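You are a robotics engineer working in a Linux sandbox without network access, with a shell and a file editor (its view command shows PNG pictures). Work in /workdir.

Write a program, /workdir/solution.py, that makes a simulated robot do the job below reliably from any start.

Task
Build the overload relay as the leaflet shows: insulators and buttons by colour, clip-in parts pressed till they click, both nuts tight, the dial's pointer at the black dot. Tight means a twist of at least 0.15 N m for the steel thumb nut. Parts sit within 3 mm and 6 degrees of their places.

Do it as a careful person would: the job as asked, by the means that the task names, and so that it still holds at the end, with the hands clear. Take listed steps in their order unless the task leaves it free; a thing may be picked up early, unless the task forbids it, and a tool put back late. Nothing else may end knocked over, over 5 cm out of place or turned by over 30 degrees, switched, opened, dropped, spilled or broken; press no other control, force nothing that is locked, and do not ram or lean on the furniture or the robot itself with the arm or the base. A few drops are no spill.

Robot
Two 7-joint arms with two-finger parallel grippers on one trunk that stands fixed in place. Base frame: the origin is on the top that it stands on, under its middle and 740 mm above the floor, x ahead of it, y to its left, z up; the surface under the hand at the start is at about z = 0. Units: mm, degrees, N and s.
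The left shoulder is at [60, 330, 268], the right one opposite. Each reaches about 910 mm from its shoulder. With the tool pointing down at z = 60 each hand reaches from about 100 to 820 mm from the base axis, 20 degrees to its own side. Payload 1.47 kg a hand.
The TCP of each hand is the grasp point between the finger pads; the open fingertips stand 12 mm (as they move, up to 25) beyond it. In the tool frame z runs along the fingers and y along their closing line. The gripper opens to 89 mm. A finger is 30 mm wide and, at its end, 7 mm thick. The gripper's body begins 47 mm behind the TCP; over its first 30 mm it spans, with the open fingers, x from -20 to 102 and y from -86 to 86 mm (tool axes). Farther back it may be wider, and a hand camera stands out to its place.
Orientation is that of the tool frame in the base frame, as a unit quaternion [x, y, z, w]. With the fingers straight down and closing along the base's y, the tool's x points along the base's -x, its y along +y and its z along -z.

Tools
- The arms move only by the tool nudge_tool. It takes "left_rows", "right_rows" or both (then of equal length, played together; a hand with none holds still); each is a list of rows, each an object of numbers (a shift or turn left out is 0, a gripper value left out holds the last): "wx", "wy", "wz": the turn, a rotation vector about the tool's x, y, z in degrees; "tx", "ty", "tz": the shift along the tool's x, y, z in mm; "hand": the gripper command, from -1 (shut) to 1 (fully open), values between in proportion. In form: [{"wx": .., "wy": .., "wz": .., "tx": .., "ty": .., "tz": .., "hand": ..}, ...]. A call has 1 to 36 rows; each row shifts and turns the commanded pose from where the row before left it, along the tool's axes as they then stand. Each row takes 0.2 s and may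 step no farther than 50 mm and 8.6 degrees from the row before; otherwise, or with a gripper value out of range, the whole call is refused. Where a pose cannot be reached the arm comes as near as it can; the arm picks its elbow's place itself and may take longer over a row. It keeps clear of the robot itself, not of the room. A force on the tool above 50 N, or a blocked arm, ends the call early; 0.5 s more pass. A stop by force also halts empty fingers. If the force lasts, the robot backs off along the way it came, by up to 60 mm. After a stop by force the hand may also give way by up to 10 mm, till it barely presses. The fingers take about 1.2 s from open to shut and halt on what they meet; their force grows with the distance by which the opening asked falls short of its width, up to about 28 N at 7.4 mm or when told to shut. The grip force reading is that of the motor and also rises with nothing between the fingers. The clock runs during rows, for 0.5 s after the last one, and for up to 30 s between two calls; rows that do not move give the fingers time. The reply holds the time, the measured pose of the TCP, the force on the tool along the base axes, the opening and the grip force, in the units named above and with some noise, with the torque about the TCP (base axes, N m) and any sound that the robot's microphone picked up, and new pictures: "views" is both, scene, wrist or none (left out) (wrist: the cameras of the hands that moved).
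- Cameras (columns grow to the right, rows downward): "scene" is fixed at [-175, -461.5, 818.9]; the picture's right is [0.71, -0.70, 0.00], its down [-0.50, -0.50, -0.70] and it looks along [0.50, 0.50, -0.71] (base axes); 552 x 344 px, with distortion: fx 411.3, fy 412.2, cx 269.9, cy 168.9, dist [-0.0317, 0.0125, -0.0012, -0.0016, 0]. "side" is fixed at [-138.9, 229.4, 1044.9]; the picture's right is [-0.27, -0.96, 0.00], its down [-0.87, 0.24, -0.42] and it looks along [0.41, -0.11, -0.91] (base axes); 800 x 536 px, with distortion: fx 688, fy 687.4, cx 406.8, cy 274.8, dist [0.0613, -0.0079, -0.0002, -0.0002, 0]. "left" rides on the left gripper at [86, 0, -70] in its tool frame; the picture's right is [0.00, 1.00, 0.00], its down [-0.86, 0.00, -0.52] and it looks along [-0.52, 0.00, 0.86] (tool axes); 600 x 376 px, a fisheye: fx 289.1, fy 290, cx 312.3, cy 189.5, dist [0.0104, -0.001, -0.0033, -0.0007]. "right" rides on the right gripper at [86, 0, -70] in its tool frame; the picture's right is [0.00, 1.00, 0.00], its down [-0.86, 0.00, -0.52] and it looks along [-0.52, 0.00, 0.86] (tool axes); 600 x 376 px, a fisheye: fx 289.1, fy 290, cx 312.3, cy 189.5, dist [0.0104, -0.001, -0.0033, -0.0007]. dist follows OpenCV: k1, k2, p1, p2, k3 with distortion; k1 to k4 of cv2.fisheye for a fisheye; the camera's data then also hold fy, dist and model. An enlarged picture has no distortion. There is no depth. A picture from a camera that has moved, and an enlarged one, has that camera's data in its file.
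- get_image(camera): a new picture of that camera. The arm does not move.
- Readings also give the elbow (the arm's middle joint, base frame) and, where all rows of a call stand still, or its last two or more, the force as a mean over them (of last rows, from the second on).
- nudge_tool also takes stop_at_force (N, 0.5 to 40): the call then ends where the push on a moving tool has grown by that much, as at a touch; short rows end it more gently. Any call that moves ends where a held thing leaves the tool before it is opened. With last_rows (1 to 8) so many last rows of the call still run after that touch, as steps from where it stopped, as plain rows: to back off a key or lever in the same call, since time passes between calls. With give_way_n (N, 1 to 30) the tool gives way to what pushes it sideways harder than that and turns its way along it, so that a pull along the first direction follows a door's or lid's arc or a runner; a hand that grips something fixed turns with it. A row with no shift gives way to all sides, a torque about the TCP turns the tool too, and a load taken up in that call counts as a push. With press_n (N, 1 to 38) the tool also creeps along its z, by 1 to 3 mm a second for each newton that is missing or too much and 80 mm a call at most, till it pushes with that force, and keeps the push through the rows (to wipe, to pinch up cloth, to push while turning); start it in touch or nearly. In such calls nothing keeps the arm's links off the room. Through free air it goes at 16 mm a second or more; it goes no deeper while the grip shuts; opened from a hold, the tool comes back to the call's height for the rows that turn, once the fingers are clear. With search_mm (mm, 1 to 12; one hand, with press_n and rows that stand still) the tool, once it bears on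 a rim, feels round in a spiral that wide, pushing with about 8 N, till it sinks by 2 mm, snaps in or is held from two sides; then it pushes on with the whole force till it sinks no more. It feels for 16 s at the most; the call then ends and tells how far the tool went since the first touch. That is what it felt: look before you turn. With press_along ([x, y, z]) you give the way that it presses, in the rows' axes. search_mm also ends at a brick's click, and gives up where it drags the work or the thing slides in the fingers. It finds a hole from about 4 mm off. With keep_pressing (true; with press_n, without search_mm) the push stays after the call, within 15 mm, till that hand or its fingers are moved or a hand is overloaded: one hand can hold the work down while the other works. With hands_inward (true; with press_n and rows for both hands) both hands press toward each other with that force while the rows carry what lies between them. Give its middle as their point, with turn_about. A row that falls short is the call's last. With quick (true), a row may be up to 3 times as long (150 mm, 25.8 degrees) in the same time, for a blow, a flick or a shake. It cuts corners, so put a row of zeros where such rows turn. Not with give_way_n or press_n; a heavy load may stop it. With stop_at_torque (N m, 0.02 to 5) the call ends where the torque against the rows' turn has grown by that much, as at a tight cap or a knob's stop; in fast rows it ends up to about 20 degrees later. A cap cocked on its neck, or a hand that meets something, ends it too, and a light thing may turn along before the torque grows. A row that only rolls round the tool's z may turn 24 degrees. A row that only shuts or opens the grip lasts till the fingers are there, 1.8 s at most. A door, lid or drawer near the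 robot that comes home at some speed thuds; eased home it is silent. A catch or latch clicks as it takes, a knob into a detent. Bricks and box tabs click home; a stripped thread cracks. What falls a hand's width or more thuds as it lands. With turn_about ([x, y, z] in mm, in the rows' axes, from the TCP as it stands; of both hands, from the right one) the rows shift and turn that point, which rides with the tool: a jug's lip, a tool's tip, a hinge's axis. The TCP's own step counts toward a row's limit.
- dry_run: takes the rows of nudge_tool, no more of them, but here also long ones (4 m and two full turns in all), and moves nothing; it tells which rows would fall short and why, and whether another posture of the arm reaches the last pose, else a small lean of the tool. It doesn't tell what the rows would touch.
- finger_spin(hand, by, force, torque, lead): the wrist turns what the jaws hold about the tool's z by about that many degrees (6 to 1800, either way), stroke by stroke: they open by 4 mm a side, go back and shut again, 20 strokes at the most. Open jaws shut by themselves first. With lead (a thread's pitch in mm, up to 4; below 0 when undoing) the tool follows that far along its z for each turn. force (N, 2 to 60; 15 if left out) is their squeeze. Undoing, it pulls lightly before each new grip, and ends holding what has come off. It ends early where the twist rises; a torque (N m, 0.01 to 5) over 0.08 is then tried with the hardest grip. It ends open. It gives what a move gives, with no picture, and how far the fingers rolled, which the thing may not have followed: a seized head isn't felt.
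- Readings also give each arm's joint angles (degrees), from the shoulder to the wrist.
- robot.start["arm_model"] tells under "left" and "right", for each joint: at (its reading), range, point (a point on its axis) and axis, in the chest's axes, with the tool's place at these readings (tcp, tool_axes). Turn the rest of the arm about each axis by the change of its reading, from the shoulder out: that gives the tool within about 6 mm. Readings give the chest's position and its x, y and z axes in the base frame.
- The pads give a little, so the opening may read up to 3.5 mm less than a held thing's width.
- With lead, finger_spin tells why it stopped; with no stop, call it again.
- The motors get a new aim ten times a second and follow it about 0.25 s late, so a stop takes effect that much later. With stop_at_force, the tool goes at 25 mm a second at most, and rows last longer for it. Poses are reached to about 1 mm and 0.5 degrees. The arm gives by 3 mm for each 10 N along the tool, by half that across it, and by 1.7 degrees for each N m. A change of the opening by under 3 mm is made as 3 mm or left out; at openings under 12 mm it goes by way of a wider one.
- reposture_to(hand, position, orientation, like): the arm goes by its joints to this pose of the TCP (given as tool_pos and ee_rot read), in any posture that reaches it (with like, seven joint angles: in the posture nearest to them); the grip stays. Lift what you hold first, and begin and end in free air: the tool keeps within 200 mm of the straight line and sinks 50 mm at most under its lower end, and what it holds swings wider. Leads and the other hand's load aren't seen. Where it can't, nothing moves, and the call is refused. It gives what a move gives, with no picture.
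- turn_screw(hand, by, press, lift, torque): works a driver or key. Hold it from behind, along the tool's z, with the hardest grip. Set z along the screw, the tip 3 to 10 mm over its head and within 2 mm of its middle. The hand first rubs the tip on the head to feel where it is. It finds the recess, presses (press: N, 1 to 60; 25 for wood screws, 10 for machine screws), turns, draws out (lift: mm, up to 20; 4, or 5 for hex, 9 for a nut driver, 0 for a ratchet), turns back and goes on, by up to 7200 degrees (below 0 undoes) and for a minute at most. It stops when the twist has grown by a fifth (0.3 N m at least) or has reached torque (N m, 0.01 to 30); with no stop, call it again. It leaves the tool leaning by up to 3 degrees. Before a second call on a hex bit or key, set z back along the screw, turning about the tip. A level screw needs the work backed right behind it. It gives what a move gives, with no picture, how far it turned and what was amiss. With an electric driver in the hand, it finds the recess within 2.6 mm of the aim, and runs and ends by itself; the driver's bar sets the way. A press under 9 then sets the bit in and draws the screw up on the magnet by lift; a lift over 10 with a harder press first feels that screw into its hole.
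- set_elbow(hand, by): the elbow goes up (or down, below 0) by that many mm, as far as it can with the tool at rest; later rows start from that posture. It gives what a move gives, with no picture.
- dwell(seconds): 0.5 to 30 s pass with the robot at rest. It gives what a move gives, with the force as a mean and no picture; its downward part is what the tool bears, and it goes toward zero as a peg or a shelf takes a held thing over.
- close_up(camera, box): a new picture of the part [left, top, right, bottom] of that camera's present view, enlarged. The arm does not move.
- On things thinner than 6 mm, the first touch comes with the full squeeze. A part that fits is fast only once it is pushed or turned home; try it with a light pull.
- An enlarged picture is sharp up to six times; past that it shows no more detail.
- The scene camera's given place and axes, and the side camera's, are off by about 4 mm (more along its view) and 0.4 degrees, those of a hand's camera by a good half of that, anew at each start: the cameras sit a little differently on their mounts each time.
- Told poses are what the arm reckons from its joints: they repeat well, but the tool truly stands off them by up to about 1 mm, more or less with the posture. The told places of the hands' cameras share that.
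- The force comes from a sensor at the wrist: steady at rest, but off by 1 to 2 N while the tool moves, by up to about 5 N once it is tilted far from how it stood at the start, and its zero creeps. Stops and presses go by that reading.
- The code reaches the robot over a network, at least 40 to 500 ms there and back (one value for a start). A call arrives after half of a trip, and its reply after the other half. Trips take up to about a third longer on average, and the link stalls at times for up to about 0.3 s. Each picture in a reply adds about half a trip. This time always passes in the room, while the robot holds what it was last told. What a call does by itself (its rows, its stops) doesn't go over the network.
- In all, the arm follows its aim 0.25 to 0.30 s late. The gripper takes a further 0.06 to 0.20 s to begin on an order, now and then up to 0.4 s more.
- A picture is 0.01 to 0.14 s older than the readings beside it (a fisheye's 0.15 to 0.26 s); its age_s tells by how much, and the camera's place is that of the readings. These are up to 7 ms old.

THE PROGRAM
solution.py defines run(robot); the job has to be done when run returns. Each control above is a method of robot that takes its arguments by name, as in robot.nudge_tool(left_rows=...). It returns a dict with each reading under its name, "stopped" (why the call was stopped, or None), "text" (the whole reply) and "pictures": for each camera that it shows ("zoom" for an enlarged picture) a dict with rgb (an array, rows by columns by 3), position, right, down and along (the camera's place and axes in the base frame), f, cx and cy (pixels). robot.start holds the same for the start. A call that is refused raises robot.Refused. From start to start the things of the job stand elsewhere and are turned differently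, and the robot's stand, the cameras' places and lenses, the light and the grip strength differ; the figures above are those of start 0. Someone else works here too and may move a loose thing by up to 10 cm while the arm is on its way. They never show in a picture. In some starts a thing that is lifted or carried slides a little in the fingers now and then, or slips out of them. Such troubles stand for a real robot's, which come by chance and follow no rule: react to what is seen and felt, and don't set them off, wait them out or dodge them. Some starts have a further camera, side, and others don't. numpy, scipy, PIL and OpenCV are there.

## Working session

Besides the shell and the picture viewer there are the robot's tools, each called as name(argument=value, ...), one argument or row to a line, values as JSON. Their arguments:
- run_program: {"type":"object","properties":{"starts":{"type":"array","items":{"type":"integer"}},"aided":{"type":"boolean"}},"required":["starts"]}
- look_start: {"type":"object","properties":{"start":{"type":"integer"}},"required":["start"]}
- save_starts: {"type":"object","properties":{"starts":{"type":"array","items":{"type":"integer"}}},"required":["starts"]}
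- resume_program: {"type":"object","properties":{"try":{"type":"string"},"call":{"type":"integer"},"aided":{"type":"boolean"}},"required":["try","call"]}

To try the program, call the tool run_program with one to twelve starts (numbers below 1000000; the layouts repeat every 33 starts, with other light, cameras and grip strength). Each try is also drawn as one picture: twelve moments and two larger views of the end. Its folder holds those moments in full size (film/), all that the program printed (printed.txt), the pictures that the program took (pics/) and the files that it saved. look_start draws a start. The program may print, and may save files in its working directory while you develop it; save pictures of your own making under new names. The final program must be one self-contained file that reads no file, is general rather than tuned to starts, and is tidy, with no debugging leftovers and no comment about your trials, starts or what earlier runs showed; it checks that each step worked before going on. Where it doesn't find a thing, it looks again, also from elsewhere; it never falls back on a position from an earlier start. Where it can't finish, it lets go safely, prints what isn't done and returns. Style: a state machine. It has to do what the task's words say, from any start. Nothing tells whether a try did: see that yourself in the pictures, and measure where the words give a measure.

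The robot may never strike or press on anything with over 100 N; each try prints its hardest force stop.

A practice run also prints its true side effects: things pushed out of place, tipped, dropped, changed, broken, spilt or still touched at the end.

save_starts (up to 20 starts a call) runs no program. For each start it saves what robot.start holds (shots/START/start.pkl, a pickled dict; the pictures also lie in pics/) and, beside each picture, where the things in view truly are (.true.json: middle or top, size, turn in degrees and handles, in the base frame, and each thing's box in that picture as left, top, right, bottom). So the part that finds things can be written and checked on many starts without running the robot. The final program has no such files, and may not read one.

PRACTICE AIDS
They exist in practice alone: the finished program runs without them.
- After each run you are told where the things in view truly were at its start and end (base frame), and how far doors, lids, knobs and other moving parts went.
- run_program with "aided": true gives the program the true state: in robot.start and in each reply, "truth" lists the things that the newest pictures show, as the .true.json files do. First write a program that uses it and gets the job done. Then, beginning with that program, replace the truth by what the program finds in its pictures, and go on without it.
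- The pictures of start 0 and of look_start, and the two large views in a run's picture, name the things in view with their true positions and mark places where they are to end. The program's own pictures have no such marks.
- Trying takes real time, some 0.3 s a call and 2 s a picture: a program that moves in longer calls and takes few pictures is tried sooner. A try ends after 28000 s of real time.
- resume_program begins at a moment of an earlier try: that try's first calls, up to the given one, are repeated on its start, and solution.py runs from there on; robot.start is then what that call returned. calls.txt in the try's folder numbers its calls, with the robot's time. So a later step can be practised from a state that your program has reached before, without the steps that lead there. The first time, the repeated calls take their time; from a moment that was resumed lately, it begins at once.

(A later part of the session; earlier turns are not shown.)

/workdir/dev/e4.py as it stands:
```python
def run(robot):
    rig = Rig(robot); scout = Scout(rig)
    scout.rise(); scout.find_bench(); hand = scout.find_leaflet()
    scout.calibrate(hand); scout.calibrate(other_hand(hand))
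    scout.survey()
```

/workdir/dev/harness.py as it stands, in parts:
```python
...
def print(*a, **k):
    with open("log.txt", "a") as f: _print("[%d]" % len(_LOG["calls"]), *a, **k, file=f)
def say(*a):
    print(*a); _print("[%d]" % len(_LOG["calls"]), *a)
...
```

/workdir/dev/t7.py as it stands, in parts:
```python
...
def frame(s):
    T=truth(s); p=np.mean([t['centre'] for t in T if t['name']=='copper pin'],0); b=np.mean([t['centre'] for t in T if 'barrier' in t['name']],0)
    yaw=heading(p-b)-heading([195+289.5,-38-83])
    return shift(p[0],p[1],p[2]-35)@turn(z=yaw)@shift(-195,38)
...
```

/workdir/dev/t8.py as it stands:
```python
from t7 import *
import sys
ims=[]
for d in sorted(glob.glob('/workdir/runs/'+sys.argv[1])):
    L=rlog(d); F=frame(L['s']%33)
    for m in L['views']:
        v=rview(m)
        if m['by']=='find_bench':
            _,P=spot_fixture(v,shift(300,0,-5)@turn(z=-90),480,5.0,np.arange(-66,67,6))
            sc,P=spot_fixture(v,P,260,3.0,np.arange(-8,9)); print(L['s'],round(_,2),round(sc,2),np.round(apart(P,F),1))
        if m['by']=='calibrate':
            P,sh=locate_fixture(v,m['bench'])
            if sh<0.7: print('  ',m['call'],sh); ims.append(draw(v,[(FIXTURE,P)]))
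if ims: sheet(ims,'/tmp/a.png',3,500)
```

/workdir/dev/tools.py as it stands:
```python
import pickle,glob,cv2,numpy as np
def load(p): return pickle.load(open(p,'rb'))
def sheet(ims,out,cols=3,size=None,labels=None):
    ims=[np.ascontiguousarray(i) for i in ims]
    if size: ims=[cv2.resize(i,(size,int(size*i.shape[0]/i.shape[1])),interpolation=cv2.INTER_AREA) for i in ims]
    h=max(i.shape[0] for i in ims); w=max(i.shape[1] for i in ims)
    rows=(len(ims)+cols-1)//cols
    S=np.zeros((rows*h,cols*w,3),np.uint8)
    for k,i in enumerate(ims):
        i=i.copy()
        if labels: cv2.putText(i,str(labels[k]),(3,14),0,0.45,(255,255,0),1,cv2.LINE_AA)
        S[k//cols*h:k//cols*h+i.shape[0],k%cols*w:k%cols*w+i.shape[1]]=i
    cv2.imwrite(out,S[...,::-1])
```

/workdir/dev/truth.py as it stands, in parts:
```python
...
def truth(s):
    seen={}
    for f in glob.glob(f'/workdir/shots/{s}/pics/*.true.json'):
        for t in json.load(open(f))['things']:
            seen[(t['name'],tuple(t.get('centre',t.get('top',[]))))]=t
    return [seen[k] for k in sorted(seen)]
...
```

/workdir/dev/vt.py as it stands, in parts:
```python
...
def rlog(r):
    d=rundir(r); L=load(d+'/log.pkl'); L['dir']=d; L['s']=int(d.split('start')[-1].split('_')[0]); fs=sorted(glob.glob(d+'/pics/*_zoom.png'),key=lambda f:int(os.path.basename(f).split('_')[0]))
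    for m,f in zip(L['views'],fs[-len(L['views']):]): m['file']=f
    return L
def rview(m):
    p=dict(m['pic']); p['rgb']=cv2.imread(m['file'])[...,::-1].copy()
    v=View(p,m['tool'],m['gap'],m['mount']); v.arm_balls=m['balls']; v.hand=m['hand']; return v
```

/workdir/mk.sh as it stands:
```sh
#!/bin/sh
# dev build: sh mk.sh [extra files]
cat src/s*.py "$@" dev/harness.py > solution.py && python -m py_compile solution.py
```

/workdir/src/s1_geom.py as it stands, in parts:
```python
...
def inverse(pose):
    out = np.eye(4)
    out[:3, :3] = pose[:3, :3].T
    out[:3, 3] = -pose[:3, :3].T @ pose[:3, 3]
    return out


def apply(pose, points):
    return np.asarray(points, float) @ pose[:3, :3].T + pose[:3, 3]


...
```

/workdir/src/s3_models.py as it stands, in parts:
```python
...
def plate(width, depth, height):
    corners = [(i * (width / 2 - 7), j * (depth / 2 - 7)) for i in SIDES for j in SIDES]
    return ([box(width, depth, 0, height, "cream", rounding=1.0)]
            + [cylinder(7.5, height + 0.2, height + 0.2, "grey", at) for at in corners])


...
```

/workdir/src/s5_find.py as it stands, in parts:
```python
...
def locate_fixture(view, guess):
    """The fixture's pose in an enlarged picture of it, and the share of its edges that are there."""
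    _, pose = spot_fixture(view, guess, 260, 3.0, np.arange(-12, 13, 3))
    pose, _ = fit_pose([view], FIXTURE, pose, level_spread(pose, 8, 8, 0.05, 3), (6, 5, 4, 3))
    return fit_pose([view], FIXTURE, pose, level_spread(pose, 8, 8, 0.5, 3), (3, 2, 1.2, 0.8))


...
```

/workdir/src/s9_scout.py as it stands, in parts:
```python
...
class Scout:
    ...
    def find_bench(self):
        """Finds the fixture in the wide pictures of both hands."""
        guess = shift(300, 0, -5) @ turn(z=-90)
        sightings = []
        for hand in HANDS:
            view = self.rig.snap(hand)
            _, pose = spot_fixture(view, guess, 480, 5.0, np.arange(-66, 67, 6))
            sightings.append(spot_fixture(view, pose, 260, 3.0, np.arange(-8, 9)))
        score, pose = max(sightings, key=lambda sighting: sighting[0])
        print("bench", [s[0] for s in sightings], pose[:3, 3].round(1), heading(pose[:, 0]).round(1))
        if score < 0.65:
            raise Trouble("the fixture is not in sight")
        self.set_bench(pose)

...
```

View /tmp/a.png

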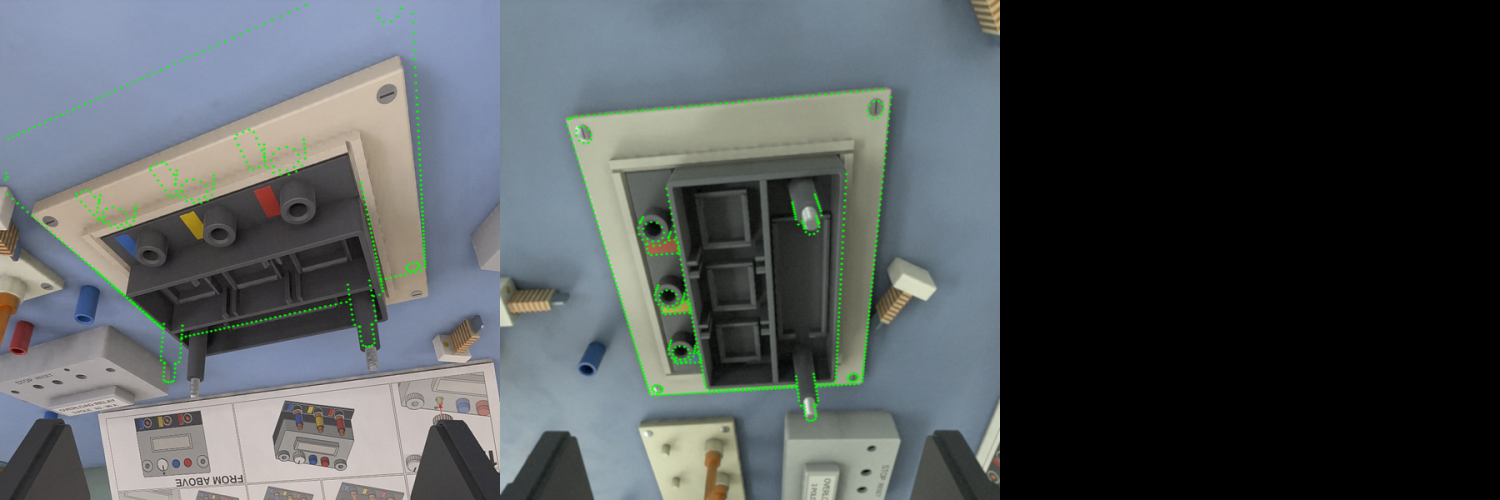

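```bash
cd /workdir && sed -i 's/spot_fixture(view, guess, 260, 3.0, np.arange(-12, 13, 3))/spot_fixture(view, guess, 360, 3.0, np.arange(-4, 5, 2))/' src/s5_find.py && sed -i 's/spot_fixture(view, pose, 260, 3.0/spot_fixture(view, pose, 300, 3.0/' src/s9_scout.py && sh mk.sh dev/e4.py && cd dev && python t8.py '008_start3' && python -c "
from t7 import *
for s in range(33):
    F=frame(s); o=[(t['name'][:3],apply(inverse(F),t['centre']).round().tolist(),t['tilt']) for t in truth(s) if 'insul' in t['name'] and (t['tilt']>0 or apply(inverse(F),t['centre'])[2]>14)]
    if o: print(s,o)
"
```

```text
3 0.8 0.84 [1.5 0.3]
3 0.81 0.89 [2.1 0.3]
5 [('red', [188.0, -65.0, 20.0], 0)]
6 [('blu', [198.0, -111.0, 6.0], 90)]
9 [('blu', [109.0, -64.0, 6.0], 90)]
10 [('blu', [114.0, -82.0, 6.0], 90)]
11 [('red', [162.0, -65.0, 20.0], 0)]
12 [('blu', [90.0, -55.0, 22.0], 0), ('red', [195.0, -66.0, 20.0], 0), ('yel', [278.0, -32.0, 6.0], 90)]
13 [('yel', [258.0, -74.0, 20.0], 0)]
14 [('red', [223.0, -111.0, 6.0], 90), ('yel', [255.0, -93.0, 20.0], 0)]
17 [('yel', [260.0, -68.0, 20.0], 0)]
18 [('red', [228.0, -72.0, 20.0], 0)]
19 [('red', [163.0, -70.0, 20.0], 0)]
20 [('blu', [69.0, -96.0, 6.0], 90)]
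24 [('red', [175.0, -111.0, 6.0], 90)]
27 [('red', [181.0, -77.0, 20.0], 0)]
30 [('yel', [249.0, -116.0, 7.0], 90)]
```

run_program(
  starts=[23,0,5,6,8,9,11,12,14,17,27,30],
  aided=true,
)

```text
start 23: the program ran to its end; ended at 108 s after 64 calls; force stops 0; side effects: none; picture: runs/009_start23/film.png
truly, at the start (base frame, mm): red insulator middle [440.0, -312.0, 9.0], turned 39.0 degrees; yellow insulator middle [331.0, -406.0, 9.0], turned 108.0 degrees; blue insulator middle [454.0, -145.0, 9.0], turned 10.0 degrees; red phase barrier middle [129.0, 157.0, 22.0], turned -49.0 degrees; red phase barrier middle [157.0, 124.0, 22.0], turned -49.0 degrees; white trip bar middle [-64.0, -68.0, 1.0], turned -45.0 degrees; grey relay cover middle [491.0, -252.0, 16.0], turned -50.0 degrees; bimetal heater middle [416.0, -75.0, 6.0], turned 146.0 degrees; copper pin middle [338.0, -273.0, 32.0], turned -49.0 degrees; bimetal heater middle [156.0, 29.0, 6.0], turned 106.0 degrees; copper pin middle [367.0, -306.0, 32.0], turned -49.0 degrees; bimetal heater middle [68.0, 54.0, 6.0], turned -58.0 degrees; copper pin middle [396.0, -340.0, 32.0], turned -49.0 degrees; grey contact block middle [85.0, -139.0, 9.0], turned 175.0 degrees; steel thumb nut middle [455.0, -356.0, 3.0], turned -48.0 degrees; steel thumb nut middle [364.0, -510.0, 3.0], turned 42.0 degrees
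truly, at the end (base frame, mm): red insulator middle [440.0, -312.0, 9.0], turned 39.0 degrees; yellow insulator middle [331.0, -406.0, 9.0], turned 108.0 degrees; blue insulator middle [454.0, -145.0, 9.0], turned 10.0 degrees; red phase barrier middle [129.0, 157.0, 22.0], turned -49.0 degrees; red phase barrier middle [157.0, 124.0, 22.0], turned -49.0 degrees; white trip bar middle [-64.0, -68.0, 1.0], turned -45.0 degrees; grey relay cover middle [491.0, -252.0, 16.0], turned -50.0 degrees; bimetal heater middle [416.0, -75.0, 6.0], turned 146.0 degrees; copper pin middle [338.0, -273.0, 32.0], turned -49.0 degrees; bimetal heater middle [156.0, 29.0, 6.0], turned 106.0 degrees; copper pin middle [367.0, -306.0, 32.0], turned -49.0 degrees; bimetal heater middle [68.0, 54.0, 6.0], turned -58.0 degrees; copper pin middle [396.0, -340.0, 32.0], turned -49.0 degrees; grey contact block middle [85.0, -139.0, 9.0], turned 175.0 degrees; steel thumb nut middle [455.0, -356.0, 3.0], turned -48.0 degrees; steel thumb nut middle [364.0, -510.0, 3.0], turned 42.0 degrees
^^^^
  File "solution.py", line 917, in travel
    self.swing(other, self.rests[other])
    ~~~~~~~~~~^^^^^^^^^^^^^^^^^^^^^^^^^^
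  File "solution.py", line 942, in swing
    raise Trouble(f"the {hand} arm did not get where it was sent")
<run_path>.Trouble: the left arm did not get where it was sent

start 0: the program ran to its end; ended at 114 s after 66 calls; force stops 0; side effects: none; picture: runs/009_start0/film.png
truly, at the start (base frame, mm): red insulator middle [181.0, -68.0, 12.0], turned 142.0 degrees; yellow insulator middle [147.0, -49.0, 12.0], turned -48.0 degrees; blue insulator middle [323.0, -12.0, 12.0], turned 18.0 degrees; red phase barrier middle [367.0, 442.0, 25.0], turned -89.0 degrees; red phase barrier middle [367.0, 398.0, 25.0], turned -89.0 degrees; white trip bar middle [319.0, 539.0, 4.0], turned 6.0 degrees; grey relay cover middle [404.0, -129.0, 19.0], turned 154.0 degrees; bimetal heater middle [290.0, 274.0, 9.0], turned 59.0 degrees; copper pin middle [254.0, -23.0, 35.0], turned -89.0 degrees; bimetal heater middle [410.0, 287.0, 9.0], turned -23.0 degrees; copper pin middle [255.0, -67.0, 35.0], turned -89.0 degrees; bimetal heater middle [155.0, 17.0, 9.0], turned 109.0 degrees; copper pin middle [255.0, -111.0, 35.0], turned -89.0 degrees; grey contact block middle [39.0, 185.0, 12.0], turned -87.0 degrees; steel thumb nut middle [118.0, -157.0, 6.0], turned -76.0 degrees; steel thumb nut middle [211.0, -320.0, 6.0], turned -147.0 degrees
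truly, at the end (base frame, mm): red insulator middle [181.0, -68.0, 12.0], turned 142.0 degrees; yellow insulator middle [147.0, -49.0, 12.0], turned -48.0 degrees; blue insulator middle [323.0, -12.0, 12.0], turned 18.0 degrees; red phase barrier middle [367.0, 442.0, 25.0], turned -89.0 degrees; red phase barrier middle [367.0, 398.0, 25.0], turned -89.0 degrees; white trip bar middle [319.0, 539.0, 4.0], turned 6.0 degrees; grey relay cover middle [404.0, -129.0, 19.0], turned 154.0 degrees; bimetal heater middle [290.0, 274.0, 9.0], turned 59.0 degrees; copper pin middle [254.0, -23.0, 35.0], turned -89.0 degrees; bimetal heater middle [410.0, 287.0, 9.0], turned -23.0 degrees; copper pin middle [255.0, -67.0, 35.0], turned -89.0 degrees; bimetal heater middle [155.0, 17.0, 9.0], turned 109.0 degrees; copper pin middle [255.0, -111.0, 35.0], turned -89.0 degrees; grey contact block middle [39.0, 185.0, 12.0], turned -87.0 degrees; steel thumb nut middle [118.0, -157.0, 6.0], turned -76.0 degrees; steel thumb nut middle [211.0, -320.0, 6.0], turned -147.0 degrees

start 5: the program ran to its end; ended at 101 s after 63 calls; force stops 0; side effects: none; picture: runs/009_start5/film.png
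truly, at the start (base frame, mm): red insulator middle [268.0, -161.0, 17.0], turned -180.0 degrees; yellow insulator middle [371.0, -181.0, 9.0], turned -33.0 degrees; blue insulator middle [183.0, -35.0, 9.0], turned 89.0 degrees; red phase barrier middle [353.0, 353.0, 22.0], turned -83.0 degrees; red phase barrier middle [358.0, 310.0, 22.0], turned -83.0 degrees; white trip bar middle [455.0, -33.0, 1.0], turned 110.0 degrees; grey relay cover middle [483.0, -249.0, 17.0], turned -43.0 degrees; bimetal heater middle [145.0, -65.0, 6.0], turned 177.0 degrees; copper pin middle [290.0, -121.0, 32.0], turned -83.0 degrees; bimetal heater middle [315.0, 222.0, 6.0], turned 175.0 degrees; copper pin middle [295.0, -164.0, 32.0], turned -83.0 degrees; bimetal heater middle [230.0, 294.0, 6.0], turned 64.0 degrees; copper pin middle [301.0, -208.0, 32.0], turned -83.0 degrees; grey contact block middle [414.0, 157.0, 9.0], turned 42.0 degrees; steel thumb nut middle [159.0, -190.0, 4.0], turned -19.0 degrees; steel thumb nut middle [340.0, -354.0, 4.0], turned 14.0 degrees
truly, at the end (base frame, mm): red insulator middle [268.0, -161.0, 17.0], turned -180.0 degrees; yellow insulator middle [371.0, -181.0, 9.0], turned -33.0 degrees; blue insulator middle [183.0, -35.0, 9.0], turned 89.0 degrees; red phase barrier middle [353.0, 353.0, 22.0], turned -83.0 degrees; red phase barrier middle [358.0, 310.0, 22.0], turned -83.0 degrees; white trip bar middle [455.0, -33.0, 1.0], turned 110.0 degrees; grey relay cover middle [483.0, -249.0, 17.0], turned -43.0 degrees; bimetal heater middle [145.0, -65.0, 6.0], turned 177.0 degrees; copper pin middle [290.0, -121.0, 32.0], turned -83.0 degrees; bimetal heater middle [315.0, 222.0, 6.0], turned 175.0 degrees; copper pin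 middle [295.0, -164.0, 32.0], turned -83.0 degrees; bimetal heater middle [230.0, 294.0, 6.0], turned 64.0 degrees; copper pin middle [301.0, -208.0, 32.0], turned -83.0 degrees; grey contact block middle [414.0, 157.0, 9.0], turned 42.0 degrees; steel thumb nut middle [159.0, -190.0, 4.0], turned -19.0 degrees; steel thumb nut middle [340.0, -354.0, 4.0], turned 14.0 degrees

start 6: the program ran to its end; ended at 110 s after 63 calls; force stops 0; side effects: none; picture: runs/009_start6/film.png
truly, at the start (base frame, mm): red insulator middle [30.0, -205.0, 5.0], turned 47.0 degrees; yellow insulator middle [92.0, -224.0, 5.0], turned 7.0 degrees; blue insulator middle [211.0, -274.0, -1.0], turned 83.0 degrees; red phase barrier middle [359.0, 251.0, 18.0], turned -85.0 degrees; red phase barrier middle [363.0, 207.0, 18.0], turned -85.0 degrees; white trip bar middle [162.0, 157.0, -3.0], turned -83.0 degrees; grey relay cover middle [403.0, -230.0, 12.0], turned -118.0 degrees; bimetal heater middle [395.0, -53.0, 2.0], turned -177.0 degrees; copper pin middle [279.0, -221.0, 28.0], turned -85.0 degrees; bimetal heater middle [218.0, 195.0, 2.0], turned -127.0 degrees; copper pin middle [283.0, -265.0, 28.0], turned -85.0 degrees; bimetal heater middle [341.0, 80.0, 2.0], turned 111.0 degrees; copper pin middle [287.0, -308.0, 28.0], turned -85.0 degrees; grey contact block middle [457.0, 169.0, 5.0], turned 177.0 degrees; steel thumb nut middle [52.0, -255.0, -1.0], turned -22.0 degrees; steel thumb nut middle [350.0, -341.0, -1.0], turned -165.0 degrees
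truly, at the end (base frame, mm): red insulator middle [30.0, -205.0, 5.0], turned 47.0 degrees; yellow insulator middle [92.0, -224.0, 5.0], turned 7.0 degrees; blue insulator middle [211.0, -274.0, -1.0], turned 83.0 degrees; red phase barrier middle [359.0, 251.0, 18.0], turned -85.0 degrees; red phase barrier middle [363.0, 207.0, 18.0], turned -85.0 degrees; white trip bar middle [162.0, 157.0, -3.0], turned -83.0 degrees; grey relay cover middle [403.0, -230.0, 12.0], turned -118.0 degrees; bimetal heater middle [395.0, -53.0, 2.0], turned -177.0 degrees; copper pin middle [279.0, -221.0, 28.0], turned -85.0 degrees; bimetal heater middle [218.0, 195.0, 2.0], turned -127.0 degrees; copper pin middle [283.0, -265.0, 28.0], turned -85.0 degrees; bimetal heater middle [341.0, 80.0, 2.0], turned 111.0 degrees; copper pin middle [287.0, -308.0, 28.0], turned -85.0 degrees; grey contact block middle [457.0, 169.0, 5.0], turned 177.0 degrees; steel thumb nut middle [52.0, -255.0, -1.0], turned -22.0 degrees; steel thumb nut middle [350.0, -341.0, -1.0], turned -165.0 degrees

start 8: the program ran to its end; ended at 100 s after 63 calls; force stops 0; side effects: none; picture: runs/009_start8/film.png
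truly, at the start (base frame, mm): red insulator middle [166.0, -366.0, 11.0], turned -168.0 degrees; yellow insulator middle [114.0, -479.0, 11.0], turned 34.0 degrees; blue insulator middle [172.0, -314.0, 11.0], turned 171.0 degrees; red phase barrier middle [346.0, 103.0, 24.0], turned -84.0 degrees; red phase barrier middle [350.0, 59.0, 24.0], turned -84.0 degrees; white trip bar middle [346.0, -41.0, 3.0], turned 94.0 degrees; grey relay cover middle [382.0, -403.0, 18.0], turned -87.0 degrees; bimetal heater middle [164.0, -217.0, 8.0], turned -167.0 degrees; copper pin middle [273.0, -370.0, 34.0], turned -84.0 degrees; bimetal heater middle [286.0, -326.0, 8.0], turned -119.0 degrees; copper pin middle [278.0, -413.0, 34.0], turned -84.0 degrees; bimetal heater middle [145.0, -7.0, 8.0], turned -33.0 degrees; copper pin middle [282.0, -457.0, 34.0], turned -84.0 degrees; grey contact block middle [278.0, 186.0, 11.0], turned -152.0 degrees; steel thumb nut middle [34.0, -419.0, 5.0], turned 32.0 degrees; steel thumb nut middle [208.0, -613.0, 5.0], turned -71.0 degrees
truly, at the end (base frame, mm): red insulator middle [166.0, -366.0, 11.0], turned -168.0 degrees; yellow insulator middle [114.0, -479.0, 11.0], turned 34.0 degrees; blue insulator middle [172.0, -314.0, 11.0], turned 171.0 degrees; red phase barrier middle [346.0, 103.0, 24.0], turned -84.0 degrees; red phase barrier middle [350.0, 59.0, 24.0], turned -84.0 degrees; white trip bar middle [346.0, -41.0, 3.0], turned 94.0 degrees; grey relay cover middle [382.0, -403.0, 18.0], turned -87.0 degrees; bimetal heater middle [164.0, -217.0, 8.0], turned -167.0 degrees; copper pin middle [273.0, -370.0, 34.0], turned -84.0 degrees; bimetal heater middle [286.0, -326.0, 8.0], turned -119.0 degrees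; copper pin middle [278.0, -413.0, 34.0], turned -84.0 degrees; bimetal heater middle [145.0, -7.0, 8.0], turned -33.0 degrees; copper pin middle [282.0, -457.0, 34.0], turned -84.0 degrees; grey contact block middle [278.0, 186.0, 11.0], turned -152.0 degrees; steel thumb nut middle [34.0, -419.0, 5.0], turned 32.0 degrees; steel thumb nut middle [208.0, -613.0, 5.0], turned -71.0 degrees

start 9: the program ran to its end; ended at 96 s after 65 calls; force stops 0; side effects: none; picture: runs/009_start9/film.png
truly, at the start (base frame, mm): red insulator middle [438.0, -31.0, 3.0], turned 72.0 degrees; yellow insulator middle [383.0, -190.0, 3.0], turned 121.0 degrees; blue insulator middle [272.0, -54.0, -3.0], turned 13.0 degrees; red phase barrier middle [386.0, 377.0, 16.0], turned -86.0 degrees; red phase barrier middle [389.0, 333.0, 16.0], turned -86.0 degrees; white trip bar middle [191.0, 173.0, -5.0], turned -133.0 degrees; grey relay cover middle [143.0, 9.0, 10.0], turned 13.0 degrees; bimetal heater middle [203.0, 292.0, 0.0], turned 173.0 degrees; copper pin middle [301.0, -94.0, 26.0], turned -86.0 degrees; bimetal heater middle [467.0, 31.0, 0.0], turned -100.0 degrees; copper pin middle [304.0, -138.0, 26.0], turned -86.0 degrees; bimetal heater middle [372.0, 216.0, 0.0], turned 106.0 degrees; copper pin middle [308.0, -182.0, 26.0], turned -86.0 degrees; grey contact block middle [296.0, 444.0, 3.0], turned -118.0 degrees; steel thumb nut middle [192.0, -96.0, -3.0], turned -142.0 degrees; steel thumb nut middle [270.0, -307.0, -3.0], turned -166.0 degrees
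truly, at the end (base frame, mm): red insulator middle [438.0, -31.0, 3.0], turned 72.0 degrees; yellow insulator middle [383.0, -190.0, 3.0], turned 121.0 degrees; blue insulator middle [272.0, -54.0, -3.0], turned 13.0 degrees; red phase barrier middle [386.0, 377.0, 16.0], turned -86.0 degrees; red phase barrier middle [389.0, 333.0, 16.0], turned -86.0 degrees; white trip bar middle [191.0, 173.0, -5.0], turned -133.0 degrees; grey relay cover middle [143.0, 9.0, 10.0], turned 13.0 degrees; bimetal heater middle [203.0, 292.0, 0.0], turned 173.0 degrees; copper pin middle [301.0, -94.0, 26.0], turned -86.0 degrees; bimetal heater middle [467.0, 31.0, 0.0], turned -100.0 degrees; copper pin middle [304.0, -138.0, 26.0], turned -86.0 degrees; bimetal heater middle [372.0, 216.0, 0.0], turned 106.0 degrees; copper pin middle [308.0, -182.0, 26.0], turned -86.0 degrees; grey contact block middle [296.0, 444.0, 3.0], turned -118.0 degrees; steel thumb nut middle [192.0, -96.0, -3.0], turned -142.0 degrees; steel thumb nut middle [270.0, -307.0, -3.0], turned -166.0 degrees

start 11: the program ran to its end; ended at 107 s after 65 calls; force stops 0; side effects: none; picture: runs/009_start11/film.png
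truly, at the start (base frame, mm): red insulator middle [176.0, -182.0, 19.0], turned -79.0 degrees; yellow insulator middle [46.0, -188.0, 11.0], turned 105.0 degrees; blue insulator middle [123.0, -91.0, 11.0], turned -32.0 degrees; red phase barrier middle [345.0, 286.0, 24.0], turned -93.0 degrees; red phase barrier middle [343.0, 242.0, 24.0], turned -93.0 degrees; white trip bar middle [429.0, 399.0, 3.0], turned -30.0 degrees; grey relay cover middle [318.0, -210.0, 18.0], turned 85.0 degrees; bimetal heater middle [355.0, -96.0, 8.0], turned -117.0 degrees; copper pin middle [204.0, -172.0, 34.0], turned -93.0 degrees; bimetal heater middle [54.0, 104.0, 8.0], turned 135.0 degrees; copper pin middle [202.0, -216.0, 34.0], turned -93.0 degrees; bimetal heater middle [115.0, 89.0, 8.0], turned -27.0 degrees; copper pin middle [200.0, -260.0, 34.0], turned -93.0 degrees; grey contact block middle [37.0, 205.0, 11.0], turned -157.0 degrees; steel thumb nut middle [224.0, -390.0, 5.0], turned -135.0 degrees; steel thumb nut middle [277.0, -444.0, 5.0], turned -5.0 degrees
truly, at the end (base frame, mm): red insulator middle [176.0, -182.0, 19.0], turned -79.0 degrees; yellow insulator middle [46.0, -188.0, 11.0], turned 105.0 degrees; blue insulator middle [123.0, -91.0, 11.0], turned -32.0 degrees; red phase barrier middle [345.0, 286.0, 24.0], turned -93.0 degrees; red phase barrier middle [343.0, 242.0, 24.0], turned -93.0 degrees; white trip bar middle [429.0, 399.0, 3.0], turned -30.0 degrees; grey relay cover middle [318.0, -210.0, 18.0], turned 85.0 degrees; bimetal heater middle [355.0, -96.0, 8.0], turned -117.0 degrees; copper pin middle [204.0, -172.0, 34.0], turned -93.0 degrees; bimetal heater middle [54.0, 104.0, 8.0], turned 135.0 degrees; copper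 pin middle [202.0, -216.0, 34.0], turned -93.0 degrees; bimetal heater middle [115.0, 89.0, 8.0], turned -27.0 degrees; copper pin middle [200.0, -260.0, 34.0], turned -93.0 degrees; grey contact block middle [37.0, 205.0, 11.0], turned -157.0 degrees; steel thumb nut middle [224.0, -390.0, 5.0], turned -135.0 degrees; steel thumb nut middle [277.0, -444.0, 5.0], turned -5.0 degrees

start 12: the program ran to its end; ended at 113 s after 63 calls; force stops 0; side effects: none; picture: runs/009_start12/film.png
truly, at the start (base frame, mm): red insulator middle [236.0, -72.0, 19.0], turned 155.0 degrees; yellow insulator middle [264.0, -157.0, 5.0], turned 4.0 degrees; blue insulator middle [256.0, 32.0, 21.0], turned -112.0 degrees; red phase barrier middle [426.0, 421.0, 24.0], turned -95.0 degrees; red phase barrier middle [423.0, 377.0, 24.0], turned -95.0 degrees; white trip bar middle [534.0, 479.0, 3.0], turned -66.0 degrees; grey relay cover middle [358.0, -105.0, 18.0], turned 76.0 degrees; bimetal heater middle [321.0, 226.0, 8.0], turned -53.0 degrees; copper pin middle [268.0, -30.0, 34.0], turned -95.0 degrees; bimetal heater middle [150.0, 98.0, 8.0], turned 96.0 degrees; copper pin middle [264.0, -74.0, 34.0], turned -95.0 degrees; bimetal heater middle [173.0, 184.0, 8.0], turned 178.0 degrees; copper pin middle [261.0, -118.0, 34.0], turned -95.0 degrees; grey contact block middle [49.0, 201.0, 11.0], turned 62.0 degrees; steel thumb nut middle [207.0, -229.0, 5.0], turned 52.0 degrees; steel thumb nut middle [171.0, -282.0, 5.0], turned 110.0 degrees
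truly, at the end (base frame, mm): red insulator middle [236.0, -72.0, 19.0], turned 155.0 degrees; yellow insulator middle [264.0, -157.0, 5.0], turned 4.0 degrees; blue insulator middle [256.0, 32.0, 21.0], turned -112.0 degrees; red phase barrier middle [426.0, 421.0, 24.0], turned -95.0 degrees; red phase barrier middle [423.0, 377.0, 24.0], turned -95.0 degrees; white trip bar middle [534.0, 479.0, 3.0], turned -66.0 degrees; grey relay cover middle [358.0, -105.0, 18.0], turned 76.0 degrees; bimetal heater middle [321.0, 226.0, 8.0], turned -53.0 degrees; copper pin middle [268.0, -30.0, 34.0], turned -95.0 degrees; bimetal heater middle [150.0, 98.0, 8.0], turned 96.0 degrees; copper pin middle [264.0, -74.0, 34.0], turned -95.0 degrees; bimetal heater middle [173.0, 184.0, 8.0], turned 178.0 degrees; copper pin middle [261.0, -118.0, 34.0], turned -95.0 degrees; grey contact block middle [49.0, 201.0, 11.0], turned 62.0 degrees; steel thumb nut middle [207.0, -229.0, 5.0], turned 52.0 degrees; steel thumb nut middle [171.0, -282.0, 5.0], turned 110.0 degrees

start 14: the program ran to its end; ended at 108 s after 64 calls; force stops 0; side effects: none; picture: runs/009_start14/film.png
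truly, at the start (base frame, mm): red insulator middle [191.0, -45.0, 2.0], turned 87.0 degrees; yellow insulator middle [206.0, -78.0, 16.0], turned 28.0 degrees; blue insulator middle [125.0, 121.0, 8.0], turned 10.0 degrees; red phase barrier middle [438.0, 468.0, 21.0], turned -96.0 degrees; red phase barrier middle [434.0, 424.0, 21.0], turned -96.0 degrees; white trip bar middle [572.0, 421.0, 0.0], turned -35.0 degrees; grey relay cover middle [411.0, -80.0, 15.0], turned 98.0 degrees; bimetal heater middle [414.0, 44.0, 5.0], turned -89.0 degrees; copper pin middle [271.0, 19.0, 31.0], turned -96.0 degrees; bimetal heater middle [374.0, 321.0, 5.0], turned 172.0 degrees; copper pin middle [267.0, -24.0, 31.0], turned -96.0 degrees; bimetal heater middle [617.0, 348.0, 5.0], turned 98.0 degrees; copper pin middle [262.0, -68.0, 31.0], turned -96.0 degrees; grey contact block middle [251.0, 405.0, 8.0], turned 129.0 degrees; steel thumb nut middle [241.0, -184.0, 2.0], turned -34.0 degrees; steel thumb nut middle [74.0, -100.0, 2.0], turned -147.0 degrees
truly, at the end (base frame, mm): red insulator middle [191.0, -45.0, 2.0], turned 87.0 degrees; yellow insulator middle [206.0, -78.0, 16.0], turned 28.0 degrees; blue insulator middle [125.0, 121.0, 8.0], turned 10.0 degrees; red phase barrier middle [438.0, 468.0, 21.0], turned -96.0 degrees; red phase barrier middle [434.0, 424.0, 21.0], turned -96.0 degrees; white trip bar middle [572.0, 421.0, 0.0], turned -35.0 degrees; grey relay cover middle [411.0, -80.0, 15.0], turned 98.0 degrees; bimetal heater middle [414.0, 44.0, 5.0], turned -89.0 degrees; copper pin middle [271.0, 19.0, 31.0], turned -96.0 degrees; bimetal heater middle [374.0, 321.0, 5.0], turned 172.0 degrees; copper pin middle [267.0, -24.0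, 31.0], turned -96.0 degrees; bimetal heater middle [617.0, 348.0, 5.0], turned 98.0 degrees; copper pin middle [262.0, -68.0, 31.0], turned -96.0 degrees; grey contact block middle [251.0, 405.0, 8.0], turned 129.0 degrees; steel thumb nut middle [241.0, -184.0, 2.0], turned -34.0 degrees; steel thumb nut middle [74.0, -100.0, 2.0], turned -147.0 degrees

start 17: the program ran to its end; ended at 101 s after 63 calls; force stops 0; side effects: none; picture: runs/009_start17/film.png
truly, at the start (base frame, mm): red insulator middle [146.0, -249.0, 5.0], turned -81.0 degrees; yellow insulator middle [289.0, -291.0, 13.0], turned -130.0 degrees; blue insulator middle [170.0, -130.0, 5.0], turned 92.0 degrees; red phase barrier middle [373.0, 295.0, 18.0], turned -84.0 degrees; red phase barrier middle [378.0, 251.0, 18.0], turned -84.0 degrees; white trip bar middle [313.0, 418.0, -3.0], turned 0.0 degrees; grey relay cover middle [449.0, -261.0, 12.0], turned 169.0 degrees; bimetal heater middle [234.0, 343.0, 2.0], turned 25.0 degrees; copper pin middle [306.0, -179.0, 28.0], turned -84.0 degrees; bimetal heater middle [360.0, 121.0, 2.0], turned -99.0 degrees; copper pin middle [311.0, -223.0, 28.0], turned -84.0 degrees; bimetal heater middle [187.0, -55.0, 2.0], turned -20.0 degrees; copper pin middle [316.0, -266.0, 28.0], turned -84.0 degrees; grey contact block middle [183.0, 45.0, 5.0], turned 168.0 degrees; steel thumb nut middle [272.0, -367.0, -1.0], turned -9.0 degrees; steel thumb nut middle [366.0, -382.0, -1.0], turned 83.0 degrees
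truly, at the end (base frame, mm): red insulator middle [146.0, -249.0, 5.0], turned -81.0 degrees; yellow insulator middle [289.0, -291.0, 13.0], turned -130.0 degrees; blue insulator middle [170.0, -130.0, 5.0], turned 92.0 degrees; red phase barrier middle [373.0, 295.0, 18.0], turned -84.0 degrees; red phase barrier middle [378.0, 251.0, 18.0], turned -84.0 degrees; white trip bar middle [313.0, 418.0, -3.0], turned 0.0 degrees; grey relay cover middle [449.0, -261.0, 12.0], turned 169.0 degrees; bimetal heater middle [234.0, 343.0, 2.0], turned 25.0 degrees; copper pin middle [306.0, -179.0, 28.0], turned -84.0 degrees; bimetal heater middle [360.0, 121.0, 2.0], turned -99.0 degrees; copper pin middle [311.0, -223.0, 28.0], turned -84.0 degrees; bimetal heater middle [187.0, -55.0, 2.0], turned -20.0 degrees; copper pin middle [316.0, -266.0, 28.0], turned -84.0 degrees; grey contact block middle [183.0, 45.0, 5.0], turned 168.0 degrees; steel thumb nut middle [272.0, -367.0, -1.0], turned -9.0 degrees; steel thumb nut middle [366.0, -382.0, -1.0], turned 83.0 degrees

start 27: the program ran to its end; ended at 124 s after 63 calls; force stops 0; side effects: none; picture: runs/009_start27/film.png
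truly, at the start (base frame, mm): red insulator middle [246.0, -149.0, 14.0], turned -21.0 degrees; yellow insulator middle [147.0, -153.0, 6.0], turned -63.0 degrees; blue insulator middle [114.0, 13.0, 6.0], turned -114.0 degrees; red phase barrier middle [349.0, 358.0, 19.0], turned -84.0 degrees; red phase barrier middle [354.0, 315.0, 19.0], turned -84.0 degrees; white trip bar middle [488.0, 377.0, -2.0], turned -102.0 degrees; grey relay cover middle [453.0, -167.0, 13.0], turned 98.0 degrees; bimetal heater middle [362.0, 263.0, 3.0], turned 54.0 degrees; copper pin middle [281.0, -115.0, 29.0], turned -84.0 degrees; bimetal heater middle [270.0, 208.0, 3.0], turned -8.0 degrees; copper pin middle [286.0, -159.0, 29.0], turned -84.0 degrees; bimetal heater middle [416.0, 197.0, 3.0], turned 168.0 degrees; copper pin middle [291.0, -203.0, 29.0], turned -84.0 degrees; grey contact block middle [215.0, 301.0, 6.0], turned -131.0 degrees; steel thumb nut middle [364.0, -264.0, 0.0], turned 93.0 degrees; steel thumb nut middle [420.0, -295.0, 0.0], turned -146.0 degrees
truly, at the end (base frame, mm): red insulator middle [246.0, -149.0, 14.0], turned -21.0 degrees; yellow insulator middle [147.0, -153.0, 6.0], turned -63.0 degrees; blue insulator middle [114.0, 13.0, 6.0], turned -114.0 degrees; red phase barrier middle [349.0, 358.0, 19.0], turned -84.0 degrees; red phase barrier middle [354.0, 315.0, 19.0], turned -84.0 degrees; white trip bar middle [488.0, 377.0, -2.0], turned -102.0 degrees; grey relay cover middle [453.0, -167.0, 13.0], turned 98.0 degrees; bimetal heater middle [362.0, 263.0, 3.0], turned 54.0 degrees; copper pin middle [281.0, -115.0, 29.0], turned -84.0 degrees; bimetal heater middle [270.0, 208.0, 3.0], turned -8.0 degrees; copper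 pin middle [286.0, -159.0, 29.0], turned -84.0 degrees; bimetal heater middle [416.0, 197.0, 3.0], turned 168.0 degrees; copper pin middle [291.0, -203.0, 29.0], turned -84.0 degrees; grey contact block middle [215.0, 301.0, 6.0], turned -131.0 degrees; steel thumb nut middle [364.0, -264.0, 0.0], turned 93.0 degrees; steel thumb nut middle [420.0, -295.0, 0.0], turned -146.0 degrees

start 30: the program ran to its end; ended at 100 s after 63 calls; force stops 0; side effects: none; picture: runs/009_start30/film.png
truly, at the start (base frame, mm): red insulator middle [155.0, -210.0, 10.0], turned -41.0 degrees; yellow insulator middle [165.0, -255.0, 5.0], turned -92.0 degrees; blue insulator middle [132.0, -129.0, 10.0], turned -100.0 degrees; red phase barrier middle [386.0, 297.0, 23.0], turned -92.0 degrees; red phase barrier middle [385.0, 253.0, 23.0], turned -92.0 degrees; white trip bar middle [121.0, 75.0, 2.0], turned 150.0 degrees; grey relay cover middle [367.0, -252.0, 18.0], turned 88.0 degrees; bimetal heater middle [195.0, -89.0, 7.0], turned 15.0 degrees; copper pin middle [247.0, -160.0, 33.0], turned -92.0 degrees; bimetal heater middle [421.0, 389.0, 7.0], turned -107.0 degrees; copper pin middle [245.0, -204.0, 33.0], turned -92.0 degrees; bimetal heater middle [171.0, 188.0, 7.0], turned 86.0 degrees; copper pin middle [243.0, -248.0, 33.0], turned -92.0 degrees; grey contact block middle [425.0, -78.0, 10.0], turned -99.0 degrees; steel thumb nut middle [278.0, -362.0, 5.0], turned -178.0 degrees; steel thumb nut middle [167.0, -369.0, 5.0], turned 40.0 degrees
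truly, at the end (base frame, mm): red insulator middle [155.0, -210.0, 10.0], turned -41.0 degrees; yellow insulator middle [165.0, -255.0, 5.0], turned -92.0 degrees; blue insulator middle [132.0, -129.0, 10.0], turned -100.0 degrees; red phase barrier middle [386.0, 297.0, 23.0], turned -92.0 degrees; red phase barrier middle [385.0, 253.0, 23.0], turned -92.0 degrees; white trip bar middle [121.0, 75.0, 2.0], turned 150.0 degrees; grey relay cover middle [367.0, -252.0, 18.0], turned 88.0 degrees; bimetal heater middle [195.0, -89.0, 7.0], turned 15.0 degrees; copper pin middle [247.0, -160.0, 33.0], turned -92.0 degrees; bimetal heater middle [421.0, 389.0, 7.0], turned -107.0 degrees; copper pin middle [245.0, -204.0, 33.0], turned -92.0 degrees; bimetal heater middle [171.0, 188.0, 7.0], turned 86.0 degrees; copper pin middle [243.0, -248.0, 33.0], turned -92.0 degrees; grey contact block middle [425.0, -78.0, 10.0], turned -99.0 degrees; steel thumb nut middle [278.0, -362.0, 5.0], turned -178.0 degrees; steel thumb nut middle [167.0, -369.0, 5.0], turned 40.0 degrees
```

```bash
cd /workdir; grep -h "calib [lr]\|leaflet" runs/009*/log.txt | cut -c1-110
```

```text
[8] leaflet left 0.7319487059381518 [-108.  190.] -3.336996343528768e-17
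[20] calib left [-2.27 -0.78  4.98  0.09  0.04 -0.01] [289.51 128.14  -0.68] [ -0.06   0.   -89.08]
[35] calib right [-1.72 -1.48 -1.2  -0.02  0.26  0.1 ] [288.98 128.39   0.64] [ -0.04   0.02 -89.04]
[8] leaflet left 0.9322323210907415 [-24. 180.] -2.5
[20] calib left [-1.    0.03  0.3   0.07  0.07  0.09] [248.38 -21.78  -0.97] [  0.04   0.15 -92.89]
[35] calib right [ 2.46  1.72 -4.73  0.07 -0.04  0.7 ] [247.81 -23.06   0.3 ] [ -0.     0.13 -93.11]
[8] leaflet left 0.922705831255184 [-24. 170.] -2.500000000000001
[20] calib left [-0.65 -1.64 -1.6  -0.1  -0.14 -1.37] [318.34 117.66  -0.95] [  0.01   0.1  -93.62]
[35] calib right [ 1.77  0.91 -1.9  -0.03  0.   -0.01] [318.57 117.61  -1.38] [  0.05   0.1  -94.75]
[9] leaflet left 0.7921543567328341 [ 72. 190.] -2.500000000000001
[21] calib left [ 0.08 -0.22  5.88  0.24 -0.   -0.04] [325.45 165.45  -4.11] [  0.05  -0.06 -95.79]
[36] calib right [-0.42 -4.62 -3.43  0.19  0.12 -0.26] [324.52 165.8   -4.01] [  0.04   0.01 -95.53]
[8] leaflet left 0.9648938068501746 [-84. 190.] 7.499999999999999
[20] calib left [ 0.96 -0.84 -4.5   0.13 -0.11 -0.12] [325.92 -24.5   -6.69] [  0.06   0.05 -83.34]
[35] calib right [-0.22 -0.28 -3.4   0.06  0.09  0.36] [326.7  -23.35  -8.15] [  0.07   0.09 -83.91]
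[8] leaflet left 0.8426986050691794 [ 60. 220.] -5.000000000000003
[20] calib left [ 1.83 -1.49  1.35 -0.29  0.04 -0.66] [ 268.66 -133.86   -3.63] [ -0.1   -0.01 -48.82]
[42] calib right [-2.12  1.38  2.19 -0.3   0.    0.02] [ 268.84 -134.07   -3.26] [ -0.11   0.01 -49.2 ]
[8] leaflet left 0.9957098568476492 [-12. 200.] -2.5
[20] calib left [ 0.01  0.14 -1.46  0.07  0.14 -0.16] [301.7   40.09  -6.21] [  0.03   0.11 -83.65]
[35] calib right [-2.04 -1.85 -1.67 -0.06 -0.22  0.94] [301.55  38.03  -5.6 ] [ -0.09   0.04 -84.94]
[8] leaflet left 0.9958897404569604 [-72. 200.] -2.5
[20] calib left [-1.55 -0.95 -1.9  -0.26  0.19 -0.01] [290.35 -10.25  -0.54] [  0.01   0.1  -92.27]
[35] calib right [-0.49 -1.31 -1.36  0.05  0.13  0.  ] [291.31 -11.06  -1.7 ] [ -0.04   0.   -92.21]
[8] leaflet left 0.8025059939589514 [-36. 200.] -6.850370384695308e-16
[20] calib left [-1.47  0.17  2.91  0.05 -0.13 -0.39] [308.99  34.    -2.87] [ -0.05   0.07 -82.74]
[35] calib right [-3.4  -3.84 -1.43 -0.02  0.06 -0.54] [309.07  34.05  -2.22] [  0.01   0.05 -82.96]
[8] leaflet left 0.9976008265987073 [ 72. 180.] -2.4999999999999996
[20] calib left [ 0.29  1.16 -1.95  0.21 -0.19  0.6 ] [304.3  -66.96  -7.51] [  0.08   0.   -85.55]
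[35] calib right [ 1.74  1.35 -6.05 -0.02  0.14 -0.13] [304.24 -66.94  -7.93] [  0.04   0.05 -84.92]
[8] leaflet left 0.8532795773602102 [-84. 180.] -1.1654928475312043e-16
[23] calib left [ 0.04  0.75  2.23 -0.07  0.14  0.3 ] [ 295.51 -215.47   -1.12] [  0.02  -0.01 -84.3 ]
[39] calib right [ 3.24 -1.15 -2.08 -0.04  0.22 -0.4 ] [ 296.38 -215.55   -1.4 ] [  0.06  -0.01 -83.78]
[9] leaflet left 1.0 [ 48. 190.] -6.707495407873119e-17
[21] calib left [-0.35  4.01  3.34  0.33 -0.2   1.15] [328.16  59.56  -9.24] [  0.22   0.02 -87.  ]
[36] calib right [-1.65 -0.05  1.82 -0.14  0.2   0.08] [328.48  59.91  -8.85] [  0.12   0.04 -85.89]
```

```bash
cd /workdir
cd dev && python -c "
from t7 import *
L=rlog('/workdir/runs/009_start23')
for n,k,r,t in L['calls'][-9:]:
    if n=='reposture_to': h=k['hand']; print(h,np.round(k['like']),np.round(r[h+'_joint angles']),np.round(k['position']),r['stopped'])
ims=[];lab=[]
for d in sorted(glob.glob('/workdir/runs/009*'))[:12]:
    L=rlog(d); vs=[m for m in L['views'] if m['by']=='survey']
    m=vs[min(4,len(vs)-1)]; ims.append(rview(m).rgb); lab.append(L['s'])
sheet(ims,'/tmp/a.png',4,480,lab)
"
```

```text
left [ 27. -33.   3.  76.  39.  51. -96.] [ 29. -33.   2.  76.  37.  51. -95.] [256.  94. 923.] None
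left [  36.  -41.   -2.  108.   21.   80. -127.] [  38.  -41.   -2.  108.   20.   80. -126.] [281.  84. 584.] None
left [  45.  -49.   -6.  139.    3.  109. -158.] [  46.  -50.   -7.  139.    3.  109. -157.] [166. 227. 321.] None
left [  33.  -10.    0.  113.   16.   90. -128.] [  34.  -10.   -1.  113.   16.   90. -128.] [336.  69. 321.] None
left [ -15.  -71.   17.  100.    9.  119. -130.] [ 76. -42.  17.  96. -26. 132. -61.] [112. 212. 561.] None
```

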